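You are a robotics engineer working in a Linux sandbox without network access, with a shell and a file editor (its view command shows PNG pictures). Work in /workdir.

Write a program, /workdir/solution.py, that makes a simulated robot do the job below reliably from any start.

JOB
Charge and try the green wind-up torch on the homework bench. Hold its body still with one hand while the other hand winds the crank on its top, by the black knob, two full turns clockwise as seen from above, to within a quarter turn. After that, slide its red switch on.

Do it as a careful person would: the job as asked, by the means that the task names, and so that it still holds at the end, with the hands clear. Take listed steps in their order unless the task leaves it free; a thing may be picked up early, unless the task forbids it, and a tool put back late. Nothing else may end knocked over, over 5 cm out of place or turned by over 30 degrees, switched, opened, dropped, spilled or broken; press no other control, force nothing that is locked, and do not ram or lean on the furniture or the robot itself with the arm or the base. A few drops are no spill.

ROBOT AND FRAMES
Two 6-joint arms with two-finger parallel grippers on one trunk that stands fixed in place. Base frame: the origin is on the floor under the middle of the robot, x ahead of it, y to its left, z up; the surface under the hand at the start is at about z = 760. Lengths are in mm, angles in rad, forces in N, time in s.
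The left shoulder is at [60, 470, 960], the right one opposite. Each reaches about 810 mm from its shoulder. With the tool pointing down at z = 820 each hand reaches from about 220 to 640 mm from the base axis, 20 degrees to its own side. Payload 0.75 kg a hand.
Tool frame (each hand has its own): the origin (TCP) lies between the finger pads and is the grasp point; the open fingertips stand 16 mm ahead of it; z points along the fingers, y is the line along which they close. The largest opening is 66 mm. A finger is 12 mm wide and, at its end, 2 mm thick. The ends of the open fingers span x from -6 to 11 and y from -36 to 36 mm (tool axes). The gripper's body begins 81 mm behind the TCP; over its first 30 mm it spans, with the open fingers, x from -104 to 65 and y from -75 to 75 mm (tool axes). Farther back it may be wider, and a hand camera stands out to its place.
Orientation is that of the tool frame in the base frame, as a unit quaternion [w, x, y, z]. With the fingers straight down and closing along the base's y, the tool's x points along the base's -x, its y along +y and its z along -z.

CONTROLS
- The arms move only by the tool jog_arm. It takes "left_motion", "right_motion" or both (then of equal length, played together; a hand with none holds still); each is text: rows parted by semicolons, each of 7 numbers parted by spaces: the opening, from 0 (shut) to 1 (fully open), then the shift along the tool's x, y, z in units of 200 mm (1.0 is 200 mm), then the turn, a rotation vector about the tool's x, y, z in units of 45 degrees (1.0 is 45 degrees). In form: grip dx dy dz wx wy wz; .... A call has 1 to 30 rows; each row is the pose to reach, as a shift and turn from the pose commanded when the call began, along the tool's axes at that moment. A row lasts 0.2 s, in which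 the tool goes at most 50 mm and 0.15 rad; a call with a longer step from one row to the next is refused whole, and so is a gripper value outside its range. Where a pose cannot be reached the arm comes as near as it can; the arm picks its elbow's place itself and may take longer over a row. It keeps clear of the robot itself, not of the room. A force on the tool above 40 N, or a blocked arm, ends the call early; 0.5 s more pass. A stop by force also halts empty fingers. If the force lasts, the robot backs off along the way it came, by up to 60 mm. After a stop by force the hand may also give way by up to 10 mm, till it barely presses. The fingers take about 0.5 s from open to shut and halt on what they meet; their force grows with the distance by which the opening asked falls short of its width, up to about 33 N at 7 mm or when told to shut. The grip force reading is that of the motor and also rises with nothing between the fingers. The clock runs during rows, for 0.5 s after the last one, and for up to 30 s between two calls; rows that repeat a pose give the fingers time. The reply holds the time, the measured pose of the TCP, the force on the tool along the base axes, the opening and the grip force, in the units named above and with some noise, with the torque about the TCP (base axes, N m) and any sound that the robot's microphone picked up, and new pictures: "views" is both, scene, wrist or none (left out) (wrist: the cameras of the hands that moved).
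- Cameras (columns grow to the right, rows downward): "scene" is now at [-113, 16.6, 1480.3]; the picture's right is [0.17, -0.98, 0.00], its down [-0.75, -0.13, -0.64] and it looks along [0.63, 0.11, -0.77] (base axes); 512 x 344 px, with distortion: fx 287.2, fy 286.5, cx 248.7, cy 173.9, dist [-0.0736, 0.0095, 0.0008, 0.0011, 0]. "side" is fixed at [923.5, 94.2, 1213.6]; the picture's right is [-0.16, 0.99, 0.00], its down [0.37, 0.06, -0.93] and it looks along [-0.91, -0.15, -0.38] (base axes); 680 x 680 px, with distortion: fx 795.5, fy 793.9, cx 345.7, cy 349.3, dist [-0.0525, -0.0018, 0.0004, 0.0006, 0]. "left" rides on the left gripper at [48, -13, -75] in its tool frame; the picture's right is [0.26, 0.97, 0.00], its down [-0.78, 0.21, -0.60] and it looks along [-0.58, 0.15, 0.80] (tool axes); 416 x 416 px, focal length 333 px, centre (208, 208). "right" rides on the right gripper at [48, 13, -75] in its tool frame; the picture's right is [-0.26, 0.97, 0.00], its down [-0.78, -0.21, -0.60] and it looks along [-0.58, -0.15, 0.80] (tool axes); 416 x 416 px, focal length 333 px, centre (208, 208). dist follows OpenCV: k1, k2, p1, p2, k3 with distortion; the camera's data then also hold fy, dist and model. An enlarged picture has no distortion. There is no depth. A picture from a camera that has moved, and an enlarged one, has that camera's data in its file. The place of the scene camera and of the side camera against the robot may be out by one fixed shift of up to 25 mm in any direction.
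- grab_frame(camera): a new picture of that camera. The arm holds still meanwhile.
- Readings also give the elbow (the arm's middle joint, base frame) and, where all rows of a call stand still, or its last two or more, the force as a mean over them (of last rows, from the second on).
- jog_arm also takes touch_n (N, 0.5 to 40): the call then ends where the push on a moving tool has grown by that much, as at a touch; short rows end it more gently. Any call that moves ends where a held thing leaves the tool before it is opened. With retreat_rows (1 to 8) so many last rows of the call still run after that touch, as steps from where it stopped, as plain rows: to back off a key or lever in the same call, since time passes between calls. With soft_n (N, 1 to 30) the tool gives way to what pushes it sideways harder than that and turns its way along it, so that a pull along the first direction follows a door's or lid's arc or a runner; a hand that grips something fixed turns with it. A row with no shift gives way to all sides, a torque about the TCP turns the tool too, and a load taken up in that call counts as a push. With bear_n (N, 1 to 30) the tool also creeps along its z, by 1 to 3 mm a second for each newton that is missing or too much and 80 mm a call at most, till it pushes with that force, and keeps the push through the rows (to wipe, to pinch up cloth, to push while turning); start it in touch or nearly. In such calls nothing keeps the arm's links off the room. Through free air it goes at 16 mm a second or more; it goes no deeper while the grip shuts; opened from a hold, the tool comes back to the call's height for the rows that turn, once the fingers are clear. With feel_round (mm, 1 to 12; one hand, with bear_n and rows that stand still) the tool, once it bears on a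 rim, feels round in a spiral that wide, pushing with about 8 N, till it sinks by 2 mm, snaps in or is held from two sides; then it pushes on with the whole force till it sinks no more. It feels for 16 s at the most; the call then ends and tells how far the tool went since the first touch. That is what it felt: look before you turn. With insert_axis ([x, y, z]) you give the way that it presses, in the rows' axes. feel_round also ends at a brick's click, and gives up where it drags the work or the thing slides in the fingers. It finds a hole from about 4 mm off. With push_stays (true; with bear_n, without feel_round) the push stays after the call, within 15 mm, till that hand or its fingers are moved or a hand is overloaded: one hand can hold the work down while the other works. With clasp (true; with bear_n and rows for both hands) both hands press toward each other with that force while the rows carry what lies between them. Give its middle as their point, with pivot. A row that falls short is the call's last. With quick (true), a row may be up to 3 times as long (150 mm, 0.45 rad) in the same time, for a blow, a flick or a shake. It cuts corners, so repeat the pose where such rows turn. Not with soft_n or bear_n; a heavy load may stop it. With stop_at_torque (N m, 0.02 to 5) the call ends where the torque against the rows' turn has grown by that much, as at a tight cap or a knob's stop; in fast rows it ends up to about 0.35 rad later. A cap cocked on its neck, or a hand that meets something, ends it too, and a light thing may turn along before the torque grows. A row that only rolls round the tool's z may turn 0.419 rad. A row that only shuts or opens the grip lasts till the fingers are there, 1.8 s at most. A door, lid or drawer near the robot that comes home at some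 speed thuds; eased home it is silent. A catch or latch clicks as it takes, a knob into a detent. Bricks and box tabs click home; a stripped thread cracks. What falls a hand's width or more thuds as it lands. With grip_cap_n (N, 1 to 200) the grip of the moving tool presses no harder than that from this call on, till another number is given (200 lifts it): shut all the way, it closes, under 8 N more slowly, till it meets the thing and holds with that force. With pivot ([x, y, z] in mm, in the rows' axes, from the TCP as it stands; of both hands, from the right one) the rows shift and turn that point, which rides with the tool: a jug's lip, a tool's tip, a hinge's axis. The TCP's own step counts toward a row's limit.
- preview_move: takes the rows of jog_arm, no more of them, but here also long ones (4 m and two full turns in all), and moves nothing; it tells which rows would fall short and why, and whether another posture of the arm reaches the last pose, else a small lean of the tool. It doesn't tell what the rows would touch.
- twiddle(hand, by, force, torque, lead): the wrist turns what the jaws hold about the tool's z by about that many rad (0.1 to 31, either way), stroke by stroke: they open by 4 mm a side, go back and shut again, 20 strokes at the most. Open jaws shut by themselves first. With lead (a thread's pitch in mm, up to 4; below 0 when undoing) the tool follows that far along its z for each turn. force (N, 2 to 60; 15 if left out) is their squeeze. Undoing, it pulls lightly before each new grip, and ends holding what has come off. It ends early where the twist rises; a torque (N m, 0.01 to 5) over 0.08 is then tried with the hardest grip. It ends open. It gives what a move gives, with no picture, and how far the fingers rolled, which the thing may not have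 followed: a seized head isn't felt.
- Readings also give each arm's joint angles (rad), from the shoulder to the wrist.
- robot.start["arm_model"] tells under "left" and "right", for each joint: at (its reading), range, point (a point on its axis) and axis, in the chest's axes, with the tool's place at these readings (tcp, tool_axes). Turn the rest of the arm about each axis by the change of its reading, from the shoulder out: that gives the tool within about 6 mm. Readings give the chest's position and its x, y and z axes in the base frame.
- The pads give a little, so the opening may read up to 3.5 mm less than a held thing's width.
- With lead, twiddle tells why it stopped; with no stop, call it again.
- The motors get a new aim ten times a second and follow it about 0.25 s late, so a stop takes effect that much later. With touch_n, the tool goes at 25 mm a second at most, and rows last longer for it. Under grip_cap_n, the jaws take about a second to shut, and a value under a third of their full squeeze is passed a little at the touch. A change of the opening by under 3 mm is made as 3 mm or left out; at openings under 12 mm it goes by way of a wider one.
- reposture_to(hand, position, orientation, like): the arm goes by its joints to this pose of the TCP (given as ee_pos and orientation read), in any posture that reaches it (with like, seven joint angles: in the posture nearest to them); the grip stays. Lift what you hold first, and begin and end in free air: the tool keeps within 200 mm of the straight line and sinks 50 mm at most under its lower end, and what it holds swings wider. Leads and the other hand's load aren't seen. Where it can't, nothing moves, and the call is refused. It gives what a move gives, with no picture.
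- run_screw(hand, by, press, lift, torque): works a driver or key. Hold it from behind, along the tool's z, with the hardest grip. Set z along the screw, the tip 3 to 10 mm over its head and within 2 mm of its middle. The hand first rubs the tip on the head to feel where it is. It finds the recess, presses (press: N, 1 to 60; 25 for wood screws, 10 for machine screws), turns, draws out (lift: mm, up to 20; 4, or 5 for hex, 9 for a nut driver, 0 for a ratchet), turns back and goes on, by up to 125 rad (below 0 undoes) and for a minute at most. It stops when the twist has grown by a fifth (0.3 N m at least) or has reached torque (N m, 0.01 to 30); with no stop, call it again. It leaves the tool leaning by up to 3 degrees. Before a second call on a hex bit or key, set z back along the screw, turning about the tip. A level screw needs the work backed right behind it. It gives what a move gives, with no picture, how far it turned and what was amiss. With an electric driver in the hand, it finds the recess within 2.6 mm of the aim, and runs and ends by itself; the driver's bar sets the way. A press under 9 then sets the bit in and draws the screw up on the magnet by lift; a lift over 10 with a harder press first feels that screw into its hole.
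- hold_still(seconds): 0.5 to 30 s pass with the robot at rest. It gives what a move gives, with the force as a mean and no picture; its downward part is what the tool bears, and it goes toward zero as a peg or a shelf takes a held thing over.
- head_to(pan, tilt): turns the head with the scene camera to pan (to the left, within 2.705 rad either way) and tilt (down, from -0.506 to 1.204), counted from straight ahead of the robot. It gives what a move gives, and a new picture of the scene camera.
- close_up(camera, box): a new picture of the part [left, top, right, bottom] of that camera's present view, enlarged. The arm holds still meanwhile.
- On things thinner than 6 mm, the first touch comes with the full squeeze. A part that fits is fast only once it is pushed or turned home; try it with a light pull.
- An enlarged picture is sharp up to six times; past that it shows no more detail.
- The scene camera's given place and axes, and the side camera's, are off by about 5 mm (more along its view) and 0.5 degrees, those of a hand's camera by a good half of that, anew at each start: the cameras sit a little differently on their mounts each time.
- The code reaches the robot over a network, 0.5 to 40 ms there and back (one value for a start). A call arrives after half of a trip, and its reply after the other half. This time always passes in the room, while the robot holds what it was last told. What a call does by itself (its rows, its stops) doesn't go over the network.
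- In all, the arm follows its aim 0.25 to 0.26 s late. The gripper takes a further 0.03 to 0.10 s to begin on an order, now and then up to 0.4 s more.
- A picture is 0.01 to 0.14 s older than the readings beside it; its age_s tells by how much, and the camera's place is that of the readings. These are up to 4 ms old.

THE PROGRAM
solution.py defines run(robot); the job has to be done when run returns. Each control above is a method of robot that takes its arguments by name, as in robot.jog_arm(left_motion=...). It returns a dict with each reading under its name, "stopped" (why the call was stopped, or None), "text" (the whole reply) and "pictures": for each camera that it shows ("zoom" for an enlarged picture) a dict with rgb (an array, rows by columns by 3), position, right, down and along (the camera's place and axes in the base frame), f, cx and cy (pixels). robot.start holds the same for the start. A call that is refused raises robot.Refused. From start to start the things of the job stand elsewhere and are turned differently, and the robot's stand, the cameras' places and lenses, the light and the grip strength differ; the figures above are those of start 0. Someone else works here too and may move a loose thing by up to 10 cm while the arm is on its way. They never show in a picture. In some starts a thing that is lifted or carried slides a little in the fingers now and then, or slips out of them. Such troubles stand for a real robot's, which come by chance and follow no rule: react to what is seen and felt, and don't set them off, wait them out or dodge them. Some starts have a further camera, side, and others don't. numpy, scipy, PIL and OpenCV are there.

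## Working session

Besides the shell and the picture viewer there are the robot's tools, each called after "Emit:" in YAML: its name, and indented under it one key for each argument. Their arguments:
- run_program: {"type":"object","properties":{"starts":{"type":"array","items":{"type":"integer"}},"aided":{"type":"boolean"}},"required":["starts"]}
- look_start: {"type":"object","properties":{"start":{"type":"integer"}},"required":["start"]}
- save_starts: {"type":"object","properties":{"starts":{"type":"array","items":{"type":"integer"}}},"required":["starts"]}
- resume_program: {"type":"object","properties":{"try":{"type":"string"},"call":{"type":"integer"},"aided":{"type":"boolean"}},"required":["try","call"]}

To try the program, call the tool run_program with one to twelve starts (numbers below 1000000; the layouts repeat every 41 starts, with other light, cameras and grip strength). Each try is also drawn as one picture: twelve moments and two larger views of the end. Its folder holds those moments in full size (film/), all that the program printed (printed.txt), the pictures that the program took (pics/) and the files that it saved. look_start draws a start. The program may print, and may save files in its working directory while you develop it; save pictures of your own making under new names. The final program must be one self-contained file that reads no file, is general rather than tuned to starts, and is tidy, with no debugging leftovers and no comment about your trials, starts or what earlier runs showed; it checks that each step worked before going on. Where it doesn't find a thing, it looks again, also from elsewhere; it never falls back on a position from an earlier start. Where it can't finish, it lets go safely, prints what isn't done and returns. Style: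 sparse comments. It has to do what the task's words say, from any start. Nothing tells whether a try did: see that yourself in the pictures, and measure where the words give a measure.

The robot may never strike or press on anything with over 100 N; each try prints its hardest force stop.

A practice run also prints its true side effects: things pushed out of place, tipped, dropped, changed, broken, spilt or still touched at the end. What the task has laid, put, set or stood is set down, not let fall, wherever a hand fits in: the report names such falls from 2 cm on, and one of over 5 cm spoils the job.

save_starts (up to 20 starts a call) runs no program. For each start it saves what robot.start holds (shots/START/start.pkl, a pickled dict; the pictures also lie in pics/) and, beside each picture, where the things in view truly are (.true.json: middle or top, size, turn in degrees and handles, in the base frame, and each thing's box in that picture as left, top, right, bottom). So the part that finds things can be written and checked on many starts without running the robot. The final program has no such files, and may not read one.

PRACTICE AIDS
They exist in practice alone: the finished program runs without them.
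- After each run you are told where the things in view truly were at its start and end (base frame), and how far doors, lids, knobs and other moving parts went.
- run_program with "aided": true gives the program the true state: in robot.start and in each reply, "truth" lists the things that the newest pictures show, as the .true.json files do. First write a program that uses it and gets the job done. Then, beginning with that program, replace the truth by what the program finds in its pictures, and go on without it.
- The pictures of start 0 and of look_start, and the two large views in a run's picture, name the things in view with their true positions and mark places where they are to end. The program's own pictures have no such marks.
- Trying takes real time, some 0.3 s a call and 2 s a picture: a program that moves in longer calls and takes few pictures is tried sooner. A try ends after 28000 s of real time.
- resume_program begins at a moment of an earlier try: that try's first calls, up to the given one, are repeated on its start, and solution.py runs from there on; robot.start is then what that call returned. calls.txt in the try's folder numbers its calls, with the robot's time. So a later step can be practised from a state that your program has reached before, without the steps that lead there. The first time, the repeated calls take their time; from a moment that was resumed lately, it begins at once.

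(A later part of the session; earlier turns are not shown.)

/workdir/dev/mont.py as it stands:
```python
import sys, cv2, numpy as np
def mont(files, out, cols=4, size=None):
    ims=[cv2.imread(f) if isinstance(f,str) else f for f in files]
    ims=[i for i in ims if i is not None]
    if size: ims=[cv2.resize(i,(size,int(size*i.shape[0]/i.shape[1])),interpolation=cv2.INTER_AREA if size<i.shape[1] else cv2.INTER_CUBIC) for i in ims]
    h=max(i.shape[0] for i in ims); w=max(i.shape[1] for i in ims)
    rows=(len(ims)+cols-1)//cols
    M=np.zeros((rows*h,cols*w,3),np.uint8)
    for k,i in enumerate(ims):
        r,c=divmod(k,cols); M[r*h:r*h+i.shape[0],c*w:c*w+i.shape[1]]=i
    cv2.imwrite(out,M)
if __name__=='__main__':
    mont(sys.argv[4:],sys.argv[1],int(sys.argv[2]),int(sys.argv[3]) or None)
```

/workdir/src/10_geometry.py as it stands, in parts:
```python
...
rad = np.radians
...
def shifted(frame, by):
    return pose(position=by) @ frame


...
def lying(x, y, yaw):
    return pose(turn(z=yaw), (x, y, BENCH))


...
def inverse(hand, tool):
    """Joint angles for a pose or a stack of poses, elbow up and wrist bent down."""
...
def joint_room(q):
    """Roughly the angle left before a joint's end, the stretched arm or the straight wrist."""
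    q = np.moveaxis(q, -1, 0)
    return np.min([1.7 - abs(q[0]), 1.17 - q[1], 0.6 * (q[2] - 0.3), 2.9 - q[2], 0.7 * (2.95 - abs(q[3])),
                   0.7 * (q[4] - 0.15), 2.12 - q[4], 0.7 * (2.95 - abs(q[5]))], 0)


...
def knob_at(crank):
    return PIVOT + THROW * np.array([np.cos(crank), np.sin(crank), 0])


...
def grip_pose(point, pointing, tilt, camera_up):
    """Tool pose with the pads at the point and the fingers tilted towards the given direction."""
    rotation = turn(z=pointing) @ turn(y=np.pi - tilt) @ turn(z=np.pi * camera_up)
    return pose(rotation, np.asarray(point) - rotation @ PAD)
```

Emit:
run_program:
  starts: [1]
  aided: true

```text
start 1: the program ran to its end; ended at 69 s after 60 calls; force stops 0; side effects: none; picture: runs/009_start1/film.png
truly, at the start (base frame, mm): wind-up torch middle [436.0, 60.0, 782.0], turned 81.0 degrees; torch crank middle [465.0, 94.0, 823.0], turned to 0.0 degrees (shut 0.0, open 360.0); wind-up torch switch middle [433.0, 16.0, 811.0], slid to 0.0 (shut 0.0, open 14.0); battery tester key middle [555.0, 323.0, 779.0], slid to -0.0 (shut 0.0, open 2.0); reading award middle [380.0, -350.0, 760.0], its own corners [[310.0, -458.0, 760.0], [458.0, -452.0, 760.0], [450.0, -243.0, 760.0], [302.0, -248.0, 760.0]], 100% lying open; rubber stamp middle [565.0, -190.0, 794.0], turned -85.0 degrees; sums worksheet middle [630.0, 150.0, 760.0], its own corners [[525.0, 224.0, 760.0], [525.0, 76.0, 760.0], [735.0, 76.0, 760.0], [735.0, 224.0, 760.0]], 100% lying open; battery tester middle [575.0, 355.0, 775.0], turned -90.0 degrees
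truly, at the end (base frame, mm): wind-up torch middle [449.0, 146.0, 782.0], turned 78.0 degrees; torch crank middle [480.0, 179.0, 823.0], turned to 0.1 degrees (shut 0.0, open 360.0); wind-up torch switch middle [444.0, 103.0, 811.0], slid to 0.0 (shut 0.0, open 14.0); sums worksheet middle [630.0, 150.0, 760.0], its own corners [[525.0, 224.0, 760.0], [525.0, 76.0, 760.0], [735.0, 76.0, 760.0], [735.0, 224.0, 760.0]], 100% lying open; battery tester key middle [555.0, 323.0, 779.0], slid to -0.0 (shut 0.0, open 2.0); battery tester middle [575.0, 355.0, 775.0], turned -90.0 degrees; rechargeable battery middle [678.0, 324.0, 771.0], turned -90.0 degrees; bench left drawer middle [473.0, 314.0, 647.0], slid to 0.0 (shut 0.0, open 328.0); battery tray middle [700.0, 355.0, 767.0], turned -90.0 degrees; rechargeable battery middle [678.0, 386.0, 771.0], turned -90.0 degrees; red ink pad middle [650.0, -205.0, 766.0], turned -90.0 degrees; calculator plus key middle [558.0, 478.0, 776.0], slid to -0.0 (shut 0.0, open 2.0); calculator minus key middle [584.0, 479.0, 776.0], slid to -0.0 (shut 0.0, open 2.0); calculator times key middle [610.0, 481.0, 776.0], slid to -0.0 (shut 0.0, open 2.0); calculator equals key middle [557.0, 504.0, 776.0], slid to -0.0 (shut 0.0, open 2.0); calculator divide key middle [636.0, 482.0, 776.0], slid to -0.0 (shut 0.0, open 2.0)
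truly, parts that move: torch crank turns from 0 (shut) to 360 (open) degrees: 0 at the start, -0.1 to 0.1 on the way, 0.1 at the end; wind-up torch switch slides from 0 (shut) to 14 (open) mm: 0 at the start, 0 to 0 on the way, 0 at the end; battery tester key slides from 0 (shut) to 2 (open) mm: -0 at the start, -0 to -0 on the way, -0 at the end; calculator plus key slides from 0 (shut) to 2 (open) mm: -0 at the start, -0 to -0 on the way, -0 at the end; calculator equals key slides from 0 (shut) to 2 (open) mm: -0 at the start, -0 to -0 on the way, -0 at the end; calculator zero key slides from 0 (shut) to 2 (open) mm: -0 at the start, -0 to -0 on the way, -0 at the end; calculator minus key slides from 0 (shut) to 2 (open) mm: -0 at the start, -0 to -0 on the way, -0 at the end; calculator clear key slides from 0 (shut) to 2 (open) mm: -0 at the start, -0 to -0 on the way, -0 at the end
1.0, 117.0, 783.0] yaw 79.0 tilt 0 crank 0.1 sw 0.0
err [-0.8  1.3 -8.3] holder [436.1  13.  785.2] [-2.5, -1.6, 2.1] 0.0
      PEEK  T [411.0, 117.0, 783.0] yaw 79.0 tilt 0 crank 0.1 sw 0.0
  l t=58.9 rows=12 tool=[415.5 118.3 834.6] lag=[-1 37 -2 -3  1 10] F=[16.1, -7.6, -12.1] gap=15.0/24.0   T [385.0, 159.0, 784.0] yaw 79.0 tilt 0 crank 0.1 sw 0.0
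err [-0.7  2.3 -6.5] holder [436.   12.9 784.9] [-0.3, -0.1, 2.8] 0.0
      PEEK  T [385.0, 159.0, 784.0] yaw 79.0 tilt 0 crank 0.1 sw 0.0
  l t=61.8 rows=12 tool=[456.9 143.8 837.3] lag=[-2 -1  9 -5  1 11] F=[-16.7, 3.6, 0.3] gap=15.0/25.2   T [426.0, 185.0, 787.0] yaw 79.0 tilt 1 crank 0.1 sw 0.0
err [-0.8  0.9 -3.8] holder [435.7  12.9 784.7] [-0.5, -0.7, 2.3] 0.0
      PEEK  T [426.0, 185.0, 787.0] yaw 79.0 tilt 1 crank 0.1 sw 0.0
  l t=64.8 rows=12 tool=[481.7 101.8 836.3] lag=[-1 -2 10  3  5  7] F=[-17.6, 8.7, 1.5] gap=15.0/25.3   T [450.0, 143.0, 786.0] yaw 78.0 tilt 0 crank 0.1 sw 0.0
err [-3.   0.4 -4.8] holder [435.6  12.8 784.4] [-0.6, 0.0, 0.2] 0.0
      PEEK  T [450.0, 143.0, 786.0] yaw 78.0 tilt 0 crank 0.1 sw 0.0
  l t=67.2 rows=3 tool=[481.  103.1 835.5] lag=[-1 -2 10 10  8  7] F=[1.8, 0.0, 0.4] gap=65.5/0.1   T [449.0, 146.0, 782.0] yaw 78.0 tilt 0 crank 0.1 sw 0.0
  l t=68.8 rows=5 tool=[484.4 101.2 885.6] lag=[ -3  36   6 -10   4   5] F=[-2.2, -0.9, -8.4] gap=65.5/0.0   T [449.0, 146.0, 782.0] yaw 78.0 tilt 0 crank 0.1 sw 0.0
FIT 13 [423.    2.2 747.4] yaw 80.1 tilt [ 0.7 -0.8] crank 176.0 slide 0.0 [40, 0, 0, 0] [58, 0, 0, 0] [ 0.9  1.6  2.7  3.4  1.8  0.6 20.   8. ] 0.1s
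corr left [  8.5 -15.8  17.7] [-2.9 -1.4  6.1]
      PEEK  T [449.0, 146.0, 782.0] yaw 78.0 tilt 0 crank 0.1 sw 0.0
t: 68.8
left_ee_pos: [492.3, 179.2, 879.8]
left_orientation: [-0.265, -0.588, 0.74, -0.19]
left_contact_force: [-2.2, -0.9, -8.4]
left_wrist_torque: [-0.01, -0.23, 0.13]
left_finger_gap: 65.5
left_grasp_force: 0.0
left_joint angles: [0.354, 0.635, 0.0, 1.381, 0.728, 1.18, 1.389]
left_elbow: [272.1, 392.1, 1165.9]
right_ee_pos: [435.4, 6.9, 788.0]
right_orientation: [-0.236, 0.704, 0.613, 0.271]
right_contact_force: [0.6, -0.2, 0.8]
right_wrist_torque: [-0.05, -0.03, 0.03]
right_finger_gap: 0.0
right_grasp_force: 19.6
right_joint angles: [0.768, 0.82, 0.0, 1.417, 1.016, 0.508, 1.662]
right_elbow: [246.9, -289.8, 1121.0]
left joints allow a turn about the tool's z of: [4.363, -1.571]
chest position: [-0.0, 0.1, 959.9]
chest axes: [[1.0, 0.0, 0.0], [0.0, 1.0, 0.0], [0.0, 0.0, 1.0]]
head pan, tilt: [0.0, 0.848]
```

```bash
cd /workdir && head -62 runs/009_start1/printed.txt | cut -c1-220; python3 dev/mont.py dev/m.png 5 400 runs/009_start1/fit*.jpg
```

```text
left [ 2.   0.3 -1.8]
  l t=2.8 rows=11 tool=[ 300.1  382.  1082.3] lag=[ 8 13 -5 -9  2  4] F=[12.1, -5.8, 7.1] gap=66.0/0.1   T [436.0, 60.0, 782.0] yaw 81.0 tilt 0 crank 0.0 sw 0.0
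right [-3.5 -2.   5.7]
  r t=6.0 rows=13 tool=[ 299.8 -381.8 1081.5] lag=[-11  17  -5  14   5  -9] F=[11.1, 5.7, 7.6] gap=66.0/0.0   T [436.0, 60.0, 782.0] yaw 81.0 tilt 0 crank 0.0 sw 0.0
FIT 0 [423.   65.9 761.2] yaw 81.2 tilt [-0.2 -0. ] crank -91.7 slide -1.3 [68, 15, 18, 15] [70, 15, 18, 23] [0.3 0.6 0.8 0.3 0.3 0.3 0.6 0.4] 0.3s
  r t=12.8 rows=19 tool=[414.5  16.3 897.9] lag=[ -2 -12   5  -3   9   2] F=[-11.5, -13.1, 2.9] gap=66.0/0.1   T [436.0, 60.0, 782.0] yaw 81.0 tilt 0 crank 0.0 sw 0.0
FIT 1 [443.1  61.3 765.5] yaw 81.4 tilt [-0.1 -2.4] crank -96.0 slide 0.3 [70, 18, 0, 27] [70, 22, 1, 33] [ 0.2  0.1  0.5  0.5  0.6  0.1 20.   0.4] 0.1s
corr right [-0.   5.8 -3.7] [-2.4  0.1 -0.2]
  r t=14.7 rows=6 tool=[432.   13.8 832.1] lag=[  1 -11  -7   2   7   2] F=[2.2, 2.1, 5.4] gap=66.0/0.0   T [454.0, 143.0, 782.0] yaw 79.0 tilt 0 crank -0.1 sw -0.0
  r t=15.6 rows=2 tool=[433.1   9.5 828.5] lag=[ 4 -7 -6 -1  3  3] F=[-4.5, -3.2, 4.3] gap=66.0/0.0   T [454.0, 143.0, 782.0] yaw 79.0 tilt 0 crank -0.1 sw -0.0
  r t=16.5 rows=2 tool=[435.5   8.8 828.7] lag=[ 3 21 -4  2  4  2] F=[11.6, 11.2, -4.2] gap=66.0/0.1   T [454.0, 143.0, 782.0] yaw 79.0 tilt 0 crank -0.1 sw -0.0
  r t=17.4 rows=2 tool=[436.    9.4 830. ] lag=[ 3 24  3 -3  2  3] F=[-4.1, -4.1, -5.1] gap=66.0/0.1   T [454.0, 143.0, 782.0] yaw 79.0 tilt 0 crank -0.1 sw -0.0
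FIT 2 None
  r t=18.4 rows=2 tool=[435.1   9.2 829.2] lag=[ 3 27 -3  9  0 -9] F=[13.3, 12.5, -6.7] gap=66.0/0.1   T [454.0, 143.0, 782.0] yaw 79.0 tilt 0 crank -0.1 sw -0.0
  r t=19.4 rows=2 tool=[435.1   9.3 829.9] lag=[ 3 30  8 11  0 -8] F=[3.9, 3.7, -7.1] gap=66.0/0.1   T [454.0, 143.0, 782.0] yaw 79.0 tilt 0 crank -0.1 sw -0.0
  r t=20.3 rows=2 tool=[436.1   8.5 830.1] lag=[ 1 30 11  6  2 -5] F=[-0.5, -1.0, -8.8] gap=66.0/0.1   T [454.0, 143.0, 782.0] yaw 79.0 tilt 0 crank -0.1 sw -0.0
  r t=22.0 rows=6 tool=[434.7  11.1 787.8] lag=[ -2 -10   6  -6  10   9] F=[-10.2, -10.4, 7.1] gap=66.0/0.0   T [454.0, 143.0, 782.0] yaw 79.0 tilt 0 crank -0.1 sw -0.0
res 1.1369421814113132
FIT 3 None
      PEEK  T [454.0, 143.0, 782.0] yaw 79.0 tilt 0 crank -0.1 sw -0.0
  r t=23.9 rows=3 tool=[436.   12.2 787.6] lag=[ 0 -8  2 -4  5  6] F=[-11.8, -11.9, 4.3] gap=0.0/19.6   T [454.0, 143.0, 782.0] yaw 79.0 tilt 0 crank -0.1 sw -0.0
FIT 4 None
      PEEK  T [454.0, 143.0, 782.0] yaw 79.0 tilt 0 crank -0.1 sw -0.0
  l t=28.8 rows=17 tool=[483.6 102.8 930.2] lag=[  3 -10   9   1   4   7] F=[-16.0, 9.9, -1.5] gap=66.0/0.1   T [454.0, 143.0, 782.0] yaw 79.0 tilt 0 crank -0.1 sw -0.0
FIT 5 [452.1 149.4 753.5] yaw 76.2 tilt [-0.4 -3.7] crank -87.5 slide 0.6 [52, 14, 13, 19] [74, 16, 13, 23] [0.6 0.2 0.4 0.2 1.1 0.3 2.6 0.8] 0.1s
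corr left [ -4.9 -73.7   8.9] [-3.7  0.2  5. ]
  l t=31.2 rows=9 tool=[481.8 100.4 876.1] lag=[ -4  -9  -7 -11   3   3] F=[2.0, -2.9, 3.9] gap=66.0/0.1   T [454.0, 143.0, 782.0] yaw 79.0 tilt 0 crank -0.1 sw -0.0
  l t=32.2 rows=2 tool=[483.7 105.5 872.8] lag=[-4 -5 -5 -6  5  3] F=[5.7, -2.2, 3.3] gap=66.0/0.0   T [454.0, 143.0, 782.0] yaw 79.0 tilt 0 crank -0.1 sw -0.0
  l t=33.1 rows=2 tool=[484.9 104.8 874.5] lag=[-3 18  7 -4  5  3] F=[-4.3, 0.7, -3.3] gap=66.0/0.1   T [454.0, 143.0, 782.0] yaw 79.0 tilt 0 crank -0.1 sw -0.0
  l t=34.0 rows=2 tool=[484.8 106.3 873.4] lag=[-1 22 -3 -5  5  5] F=[15.0, -5.0, -2.4] gap=66.0/0.1   T [454.0, 143.0, 782.0] yaw 79.0 tilt 0 crank -0.1 sw -0.0
FIT 6 [442.1  64.4 758.1] yaw 81.3 tilt [2.7 1.2] crank -93.3 slide 0.0 [76, 0, 13, 0] [85, 0, 19, 0] [0.2 0.1 0.4 0.2 0.6 0.2 1.4 8. ] 0.1s
corr left [ -9.4 -79.3  13.6] [-2.6 -2.6  4.9]
  l t=35.1 rows=2 tool=[484.2 102.3 874.9] lag=[-3 -7  7 -5  4  7] F=[-18.7, 6.5, 1.3] gap=66.0/0.1   T [454.0, 143.0, 782.0] yaw 79.0 tilt 0 crank -0.1 sw -0.0
  l t=36.0 rows=2 tool=[484.6 102.2 875.2] lag=[-1 24  7 -6  4  5] F=[5.9, -1.5, -5.7] gap=66.0/0.1   T [454.0, 143.0, 782.0] yaw 79.0 tilt 0 crank -0.1 sw -0.0
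  l t=37.5 rows=5 tool=[485.1 101.2 842.7] lag=[  4 -10  -3  -8   6  -1] F=[3.9, -0.3, 4.7] gap=66.0/0.0   T [454.0, 143.0, 782.0] yaw 79.0 tilt 0 crank -0.1 sw -0.0
  l t=38.4 rows=2 tool=[484.6 100.9 840.2] lag=[ 4 -8 -3 -9  4  7] F=[2.1, 0.0, 5.2] gap=66.0/0.0   T [454.0, 143.0, 782.0] yaw 79.0 tilt 0 crank -0.1 sw -0.0
res 1.017302133189442
FIT 7 [443.9  59.5 766.8] yaw 81.1 tilt [-1.9  0.5] crank -88.5 slide 0.0 [50, 0, 14, 0] [84, 0, 31, 0] [0.3 0.8 1.3 0.3 0.9 0.5 2.3 8. ] 0.1s
corr left [ -7.9 -78.    5.8] [-2.1 -0.7  5. ]
      PEEK  T [454.0, 143.0, 782.0] yaw 79.0 tilt 0 crank -0.1 sw -0.0
  l t=40.5 rows=3 tool=[486.1 102.  832. ] lag=[  4  -8  -3 -11   2   6] F=[1.7, 0.7, 6.2] gap=15.0/25.0   T [454.0, 143.0, 783.0] yaw 79.0 tilt 1 crank 0.0 sw -0.0
FIT 8 None
      PEEK  T [454.0, 143.0, 783.0] yaw 79.0 tilt 1 crank 0.0 sw 0.0
  l t=43.6 rows=12 tool=[442.6  76.  832.7] lag=[  2  43 -12   6   9  -2] F=[20.5, -8.3, -10.3] gap=14.7/24.9   T [412.0, 117.0, 783.0] yaw 79.0 tilt 0 crank 0.1 sw 0.0
err [-0.5  1.6 -8.4] holder [436.1  13.2 786.5] [-3.9, -4.2, 3.0] 0.0
      PEEK  T [412.0, 117.0, 783.0] yaw 79.0 tilt 0 crank 0.1 sw 0.0
FIT 9 [400.9  35.2 761.2] yaw 81.0 tilt [-0.5 -0.4] crank -82.7 slide 0.0 [42, 0, 0, 0] [60, 0, 15, 0] [ 0.9  2.3  4.4  2.9  2.7  1.6 20.   8. ] 0.1s
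  l t=46.7 rows=12 tool=[415.3 117.8 834.2] lag=[-3 37 -2 -5 -3 11] F=[15.4, -7.2, -11.3] gap=14.7/25.4   T [385.0, 159.0, 783.0] yaw 79.0 tilt 0 crank 0.1 sw 0.0
err [-0.9  1.8 -6.9] holder [436.1  13.2 786.2] [-3.1, -3.6, 2.9] 0.0
      PEEK  T [385.0, 159.0, 783.0] yaw 79.0 tilt 0 crank 0.1 sw 0.0
FIT 10 None
  l t=49.8 rows=12 tool=[456.3 143.2 837.4] lag=[-4 -3 11 -7  1 11] F=[-17.3, 3.6, 0.1] gap=15.0/25.3   T [426.0, 184.0, 787.0] yaw 79.0 tilt 1 crank 0.1 sw 0.0
err [-1.4  0.3 -3.7] holder [436.2  13.3 785.9] [-3.4, -2.3, 2.7] 0.0
      PEEK  T [426.0, 184.0, 787.0] yaw 79.0 tilt 1 crank 0.1 sw 0.0
FIT 11 None
  l t=52.9 rows=12 tool=[482.5 102.9 836.8] lag=[ 3 -4 10  1  8 12] F=[-18.0, 8.1, 1.6] gap=15.0/24.8   T [451.0, 145.0, 787.0] yaw 78.0 tilt 0 crank 0.1 sw -0.0
err [-2.2  1.5 -4.3] holder [436.1  13.2 785.6] [-2.9, -2.5, 1.7] 0.0
      PEEK  T [451.0, 145.0, 787.0] yaw 78.0 tilt 0 crank 0.1 sw -0.0
FIT 12 [439.7  63.3 762.4] yaw 80.0 tilt [-0.3 -1. ] crank -87.9 slide 0.0 [42, 0, 11, 0] [76, 0, 19, 0] [0.5 1.3 2.3 0.5 1.3 0.8 2.6 8. ] 0.1s
  l t=56.0 rows=12 tool=[442.3  75.7 832.8] lag=[  2  43 -12   7   9  -3] F=[20.0, -8.1, -9.8] gap=15.0/24.7   T [411.0, 117.0, 783.0] yaw 79.0 tilt 0 crank 0.1 sw 0.0
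err [-0.8  1.3 -8.3] holder [436.1  13.  785.2] [-2.5, -1.6, 2.1] 0.0
      PEEK  T [411.0, 117.0, 783.0] yaw 79.0 tilt 0 crank 0.1 sw 0.0
```

View /workdir/dev/m.png

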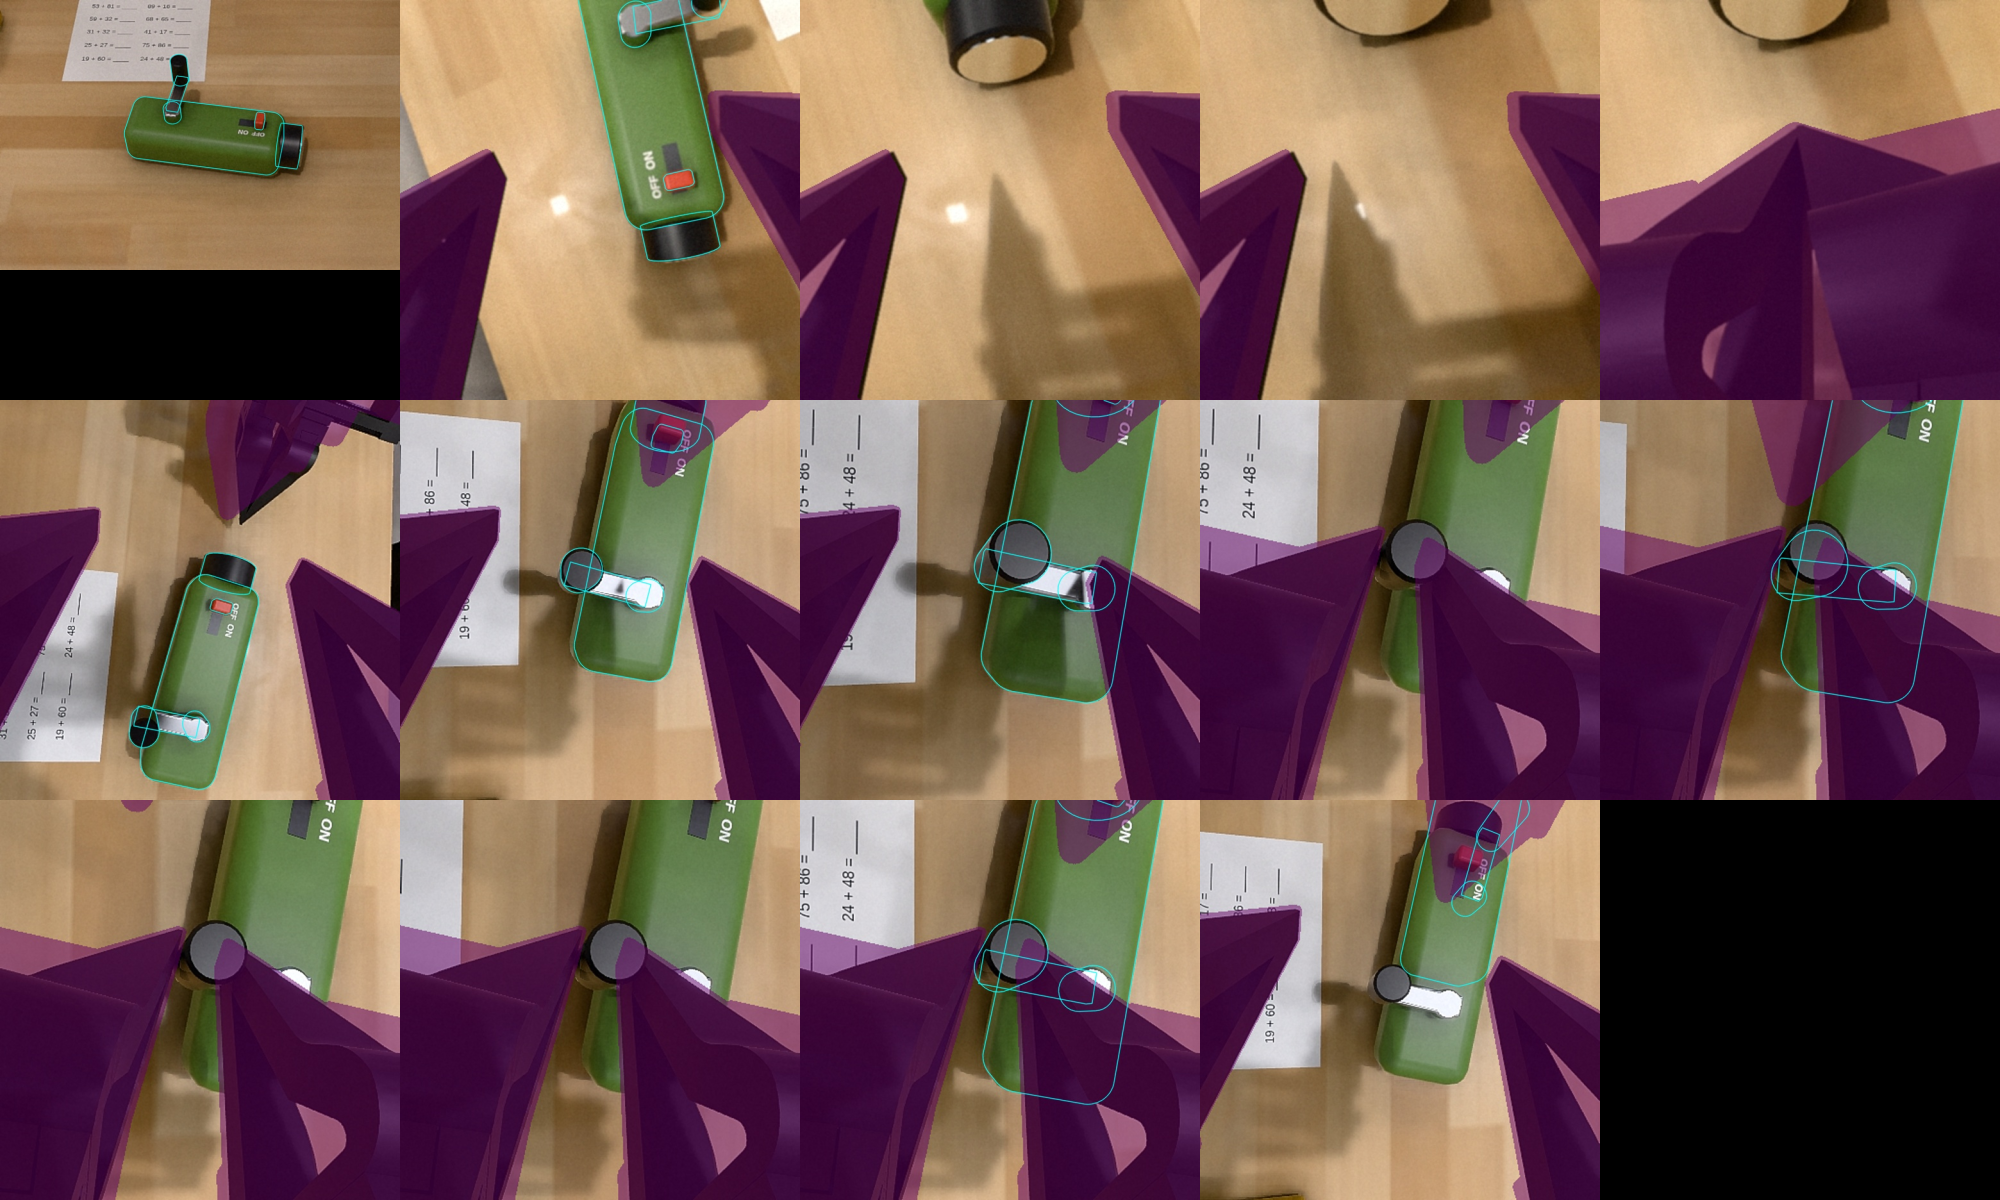

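```bash
cd /workdir && ls runs/009_start1/pics | tr '\n' ' '; python3 - <<'E'
import cv2,glob,sys
sys.path.insert(0,'dev'); from mont import mont
f=sorted(glob.glob('runs/009_start1/pics/*_left.png'))
mont([f[1],f[2],f[3],'runs/009_start1/fit05.jpg','runs/009_start1/fit06.jpg','runs/009_start1/fit07.jpg'],'dev/m.png',3,660)
E
```

```text
000_left.json 000_left.png 000_right.json 000_right.png 000_scene.json 000_scene.png 000_side.json 000_side.png 004_scene.json 004_scene.png 005_zoom.json 005_zoom.png 008_right.json 008_right.png 013_right.json 013_right.png 019_right.json 019_right.png 020_scene.json 020_scene.png 022_right.json 022_right.png 023_scene.json 023_scene.png 025_left.json 025_left.png 031_left.json 031_left.png 037_left.json 037_left.png 038_scene.json 038_scene.png 040_left.json 040_left.png 041_scene.json 041_scene.png 043_scene.json 043_scene.png 044_left.json 044_left.png 046_scene.json 046_scene.png 047_left.json 047_left.png 049_scene.json 049_scene.png 050_left.json 050_left.png 052_scene.json 052_scene.png 053_left.json 053_left.png 055_scene.json 055_scene.png 057_scene.json 057_scene.png 059_scene.json 059_scene.png 061_scene.json 061_scene.png 064_left.json 064_left.png 065_scene.json 065_scene.png 
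```

View /workdir/dev/m.png

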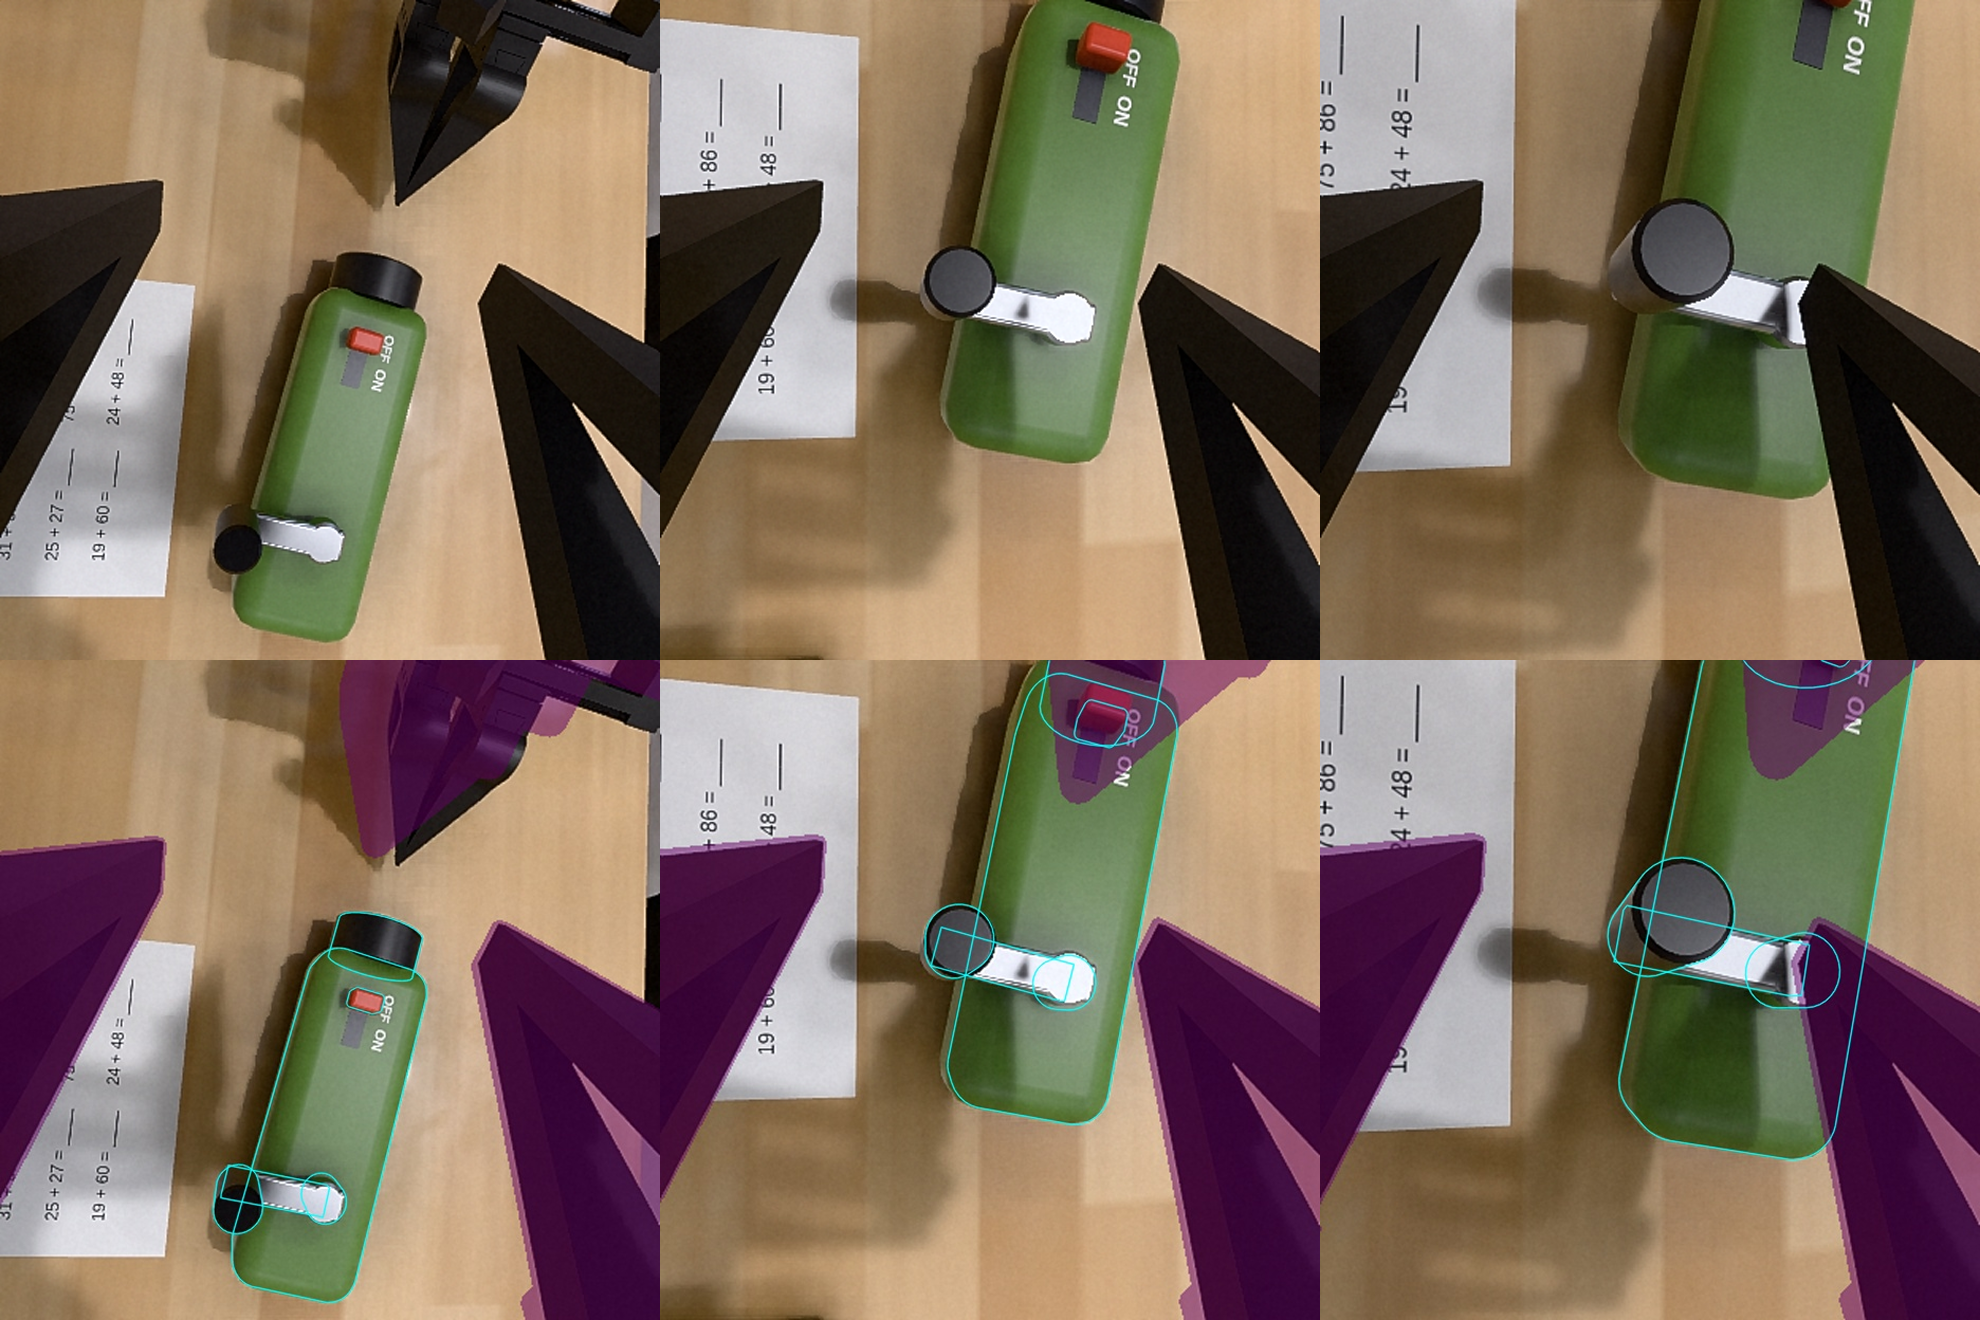

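```bash
cd /workdir && cat > dev/feas2.py <<'E'
import sys; sys.path.insert(0,'/workdir/dev')
from tv import *
def room(h,W,poses): return joint_room(inverse(h,W[:,None]@np.array(poses)[None])).min(1)
xs=np.arange(320,581,20); ys=np.arange(-160,161,20); yaws=np.arange(50,131,10)
W=np.array([lying(x,y,rad(a)) for x in xs for y in ys for a in yaws])
def up(p,*hs): return [shifted(p,(0,0,h)) for h in hs]
def total(th,tk,tr,tp,azs=(0,)):
    hold=np.max([room('right',W,up(grip_pose((-42,0,22),0,rad(t),1),0,110)) for t in th],0)
    push=np.max([room('right',W,up(grip_pose((-58,-4,52),0,rad(t),1),0,70)+up(grip_pose((-35,-4,52),0,rad(t),1),0)) for t in tp],0)
    knob=np.max([room('left',W,[grip_pose(knob_at(a)+[0,0,76],np.pi+rad(az),rad(t),1) for a in rad(np.arange(0,360,45))]+up(grip_pose(knob_at(-1.57)+[0,0,76],np.pi+rad(az),rad(t),1),80)) for t in tk for az in azs],0)
    rear=np.max([room('left',W,up(grip_pose((62,0,22),np.pi,rad(t),1),0,90)) for t in tr],0)
    A=np.array([hold,push,knob,rear]).reshape(4,len(xs),len(ys),len(yaws)); R=A.min(0)
    print('   ',' '.join('%8d'%y for y in ys))
    for i,x in enumerate(xs):
        print(x,' '.join('%3d%s@%3d'%(100*R[i,j].max(),'hpkr'[A[:,i,j,R[i,j].argmax()].argmin()],yaws[R[i,j].argmax()]) if R[i,j].max()>0 else ' '*8 for j in range(len(ys))))
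total([40],[40],[40],[35])
total([35,40,45],[35,40,45,50],[30,35,40,45],[25,35,45],(0,-20,20))
E
python3 dev/feas2.py
```

```text
        -160     -140     -120     -100      -80      -60      -40      -20        0       20       40       60       80      100      120      140      160
320  21r@ 90  20r@ 90  19r@ 90  18r@ 90  18k@ 90  18k@ 90  18k@ 90  18k@ 90  19k@ 90  20h@ 90  19h@ 90  19h@ 90  18h@ 90  19h@ 90  20h@ 90  21h@ 90  23h@ 90
340  20k@ 90  22r@ 90  22r@ 90  21r@ 90  21r@ 90  21k@ 90  21k@ 90  21k@ 90  21k@ 90  22h@ 90  21h@ 90  21h@ 90  21h@ 90  22h@ 90  22h@ 90  24h@ 90  25h@ 90
360  15r@100  23k@ 90  24r@ 90  24r@ 90  24r@ 90  23k@ 90  23k@ 90  23k@ 90  24k@ 90  24h@ 90  24h@ 90  24h@ 90  24h@ 90  24h@ 90  25h@ 90  27h@ 90  21p@ 90
380  17k@100  17k@ 90  24k@ 90  27r@ 90  26r@ 90  26k@ 90  26k@ 90  26k@ 90  26k@ 90  26h@ 90  26h@ 90  26h@ 90  27h@ 90  27h@ 90  28h@ 90  23h@ 90  21h@ 80
400  11k@100  19r@100  19k@ 90  26k@ 90  29r@ 90  29k@ 90  29k@ 90  29k@ 90  29k@ 90  29h@ 90  29h@ 90  29h@ 90  30h@ 90  29h@ 90  24h@ 90  22h@ 80  17p@ 80
420   6k@110  13k@100  21r@100  20r@100  26k@ 90  32k@ 90  31k@ 90  31k@ 90  32k@ 90  32h@ 90  32h@ 90  32h@ 90  30h@ 90  25h@ 90  23h@ 80  19p@ 80  11p@ 80
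440   1k@130  13k@110  15k@100  22k@100  22r@100  26k@ 90  31k@ 90  34k@ 90  34k@ 90  35h@ 90  33h@ 90  29h@ 90  25h@ 90  25h@ 80  21p@ 80  15p@ 70  10p@ 70
460            5k@110  15k@110  16k@100  23k@100  25r@100  25k@ 90  30k@ 90  35k@ 90  33h@ 90  29h@ 90  26h@ 80  27h@ 80  22p@ 80  20h@ 70  13p@ 70   2p@ 70
480                     7k@110  17k@110  16r@110  22k@100  28r@100  26h@100  29k@ 90  28h@ 90  27k@ 80  27h@ 80  22p@ 80  21h@ 70  15p@ 70   5p@ 70         
500                              9k@110  17k@110  16h@110  21k@100  20h@100  22k@ 90  22h@ 90  19k@ 80  22h@ 80  15p@ 80  16p@ 70   7p@ 70                  
520                                       8k@110   7h@110  13k@100  13h@100  13k@ 90  16h@ 90  10p@ 90  14k@ 80   7p@ 80   0k@ 70                           
540                                                         1k@100   5h@100   1k@ 90   7p@ 90                                                               
560                                                                                                                                                         
580                                                                                                                                                         
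        -160     -140     -120     -100      -80      -60      -40      -20        0       20       40       60       80      100      120      140      160
320  23k@ 90  27k@ 90  27h@ 80  26r@ 90  24r@ 90  22r@ 90  23r@ 90  25r@ 90  25h@ 90  23h@ 90  22h@ 90  21r@100  23r@100  25r@100  28r@100  28h@100  27h@ 90
340  21k@ 90  24k@ 90  28k@ 90  27k@ 90  27r@ 90  25r@ 90  24r@ 90  26r@ 90  26h@ 90  24h@ 90  23h@ 90  23r@100  25r@100  27r@100  29h@100  29h@ 90  25h@ 90
360  20k@ 90  23k@ 90  26k@ 90  29k@ 90  28k@ 90  28r@ 90  27r@ 90  27r@ 90  27h@ 90  26h@ 90  25h@ 90  25h@ 90  27r@100  29r@100  30h@ 90  27h@ 90  23h@ 90
380  17k@100  22k@ 90  25k@ 90  28k@ 90  31k@ 90  30k@ 90  30r@ 90  29r@ 90  29h@ 90  28h@ 90  28h@ 90  28h@ 90  30h@ 90  31h@ 90  28h@ 90  26h@ 80  21h@ 80
400  16k@100  20k@100  23k@100  27k@ 90  29k@ 90  32k@ 90  32k@ 90  32r@ 90  31h@ 90  30h@ 90  31h@ 90  32h@ 90  33h@ 90  29h@ 90  27h@ 80  22h@ 80  19h@ 80
420  13k@100  18k@100  21k@100  24k@100  28k@ 90  32k@ 90  34k@ 90  34k@ 90  33h@ 90  33h@ 90  34h@ 90  33h@ 90  30h@ 90  27h@ 80  24h@ 80  20h@ 80  16h@ 80
440   9k@130  14k@100  19k@100  22k@100  25k@100  28k@ 90  32k@ 90  35k@ 90  36h@ 90  36h@ 90  33h@ 90  29h@ 90  29h@ 80  25h@ 80  22h@ 80  18h@ 80  14h@ 70
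460   7k@130  11k@110  15k@110  20k@100  23k@100  26k@100  30k@100  31k@ 90  35k@ 90  33h@ 90  29h@ 80  30h@ 80  27h@ 80  23h@ 80  20h@ 70  15p@ 70  12h@ 70
480            9k@110  13k@110  17k@110  21k@100  25k@100  28k@100  27h@100  30k@ 90  29r@ 80  30h@ 80  27h@ 80  25h@ 70  21h@ 70  17p@ 70  13h@ 70   6h@ 70
500            3k@100  10k@110  14k@110  17k@110  20k@100  24h@100  26r@ 90  26h@ 90  23r@ 80  27h@ 80  23h@ 80  22p@ 70  18h@ 70  14h@ 70   8h@ 70   0h@ 50
520                     6k@120  10k@110  13h@110  15k@100  18h@100  20r@ 90  20h@ 90  17h@ 90  20r@ 80  17h@ 80  15r@ 70  14h@ 70   8h@ 70   5h@ 60         
540                              5k@100   8k@100  12k@100  10r@ 90  14r@ 90  14h@ 90  10h@ 90  12r@ 80  11h@ 80   5h@ 80   8h@ 70   1h@ 70                  
560                                       4k@100   4h@100   1r@ 90   6r@ 90   6h@ 90   1h@ 90   2r@ 80   4h@ 80                                             
580                                                                                                                                                         
```

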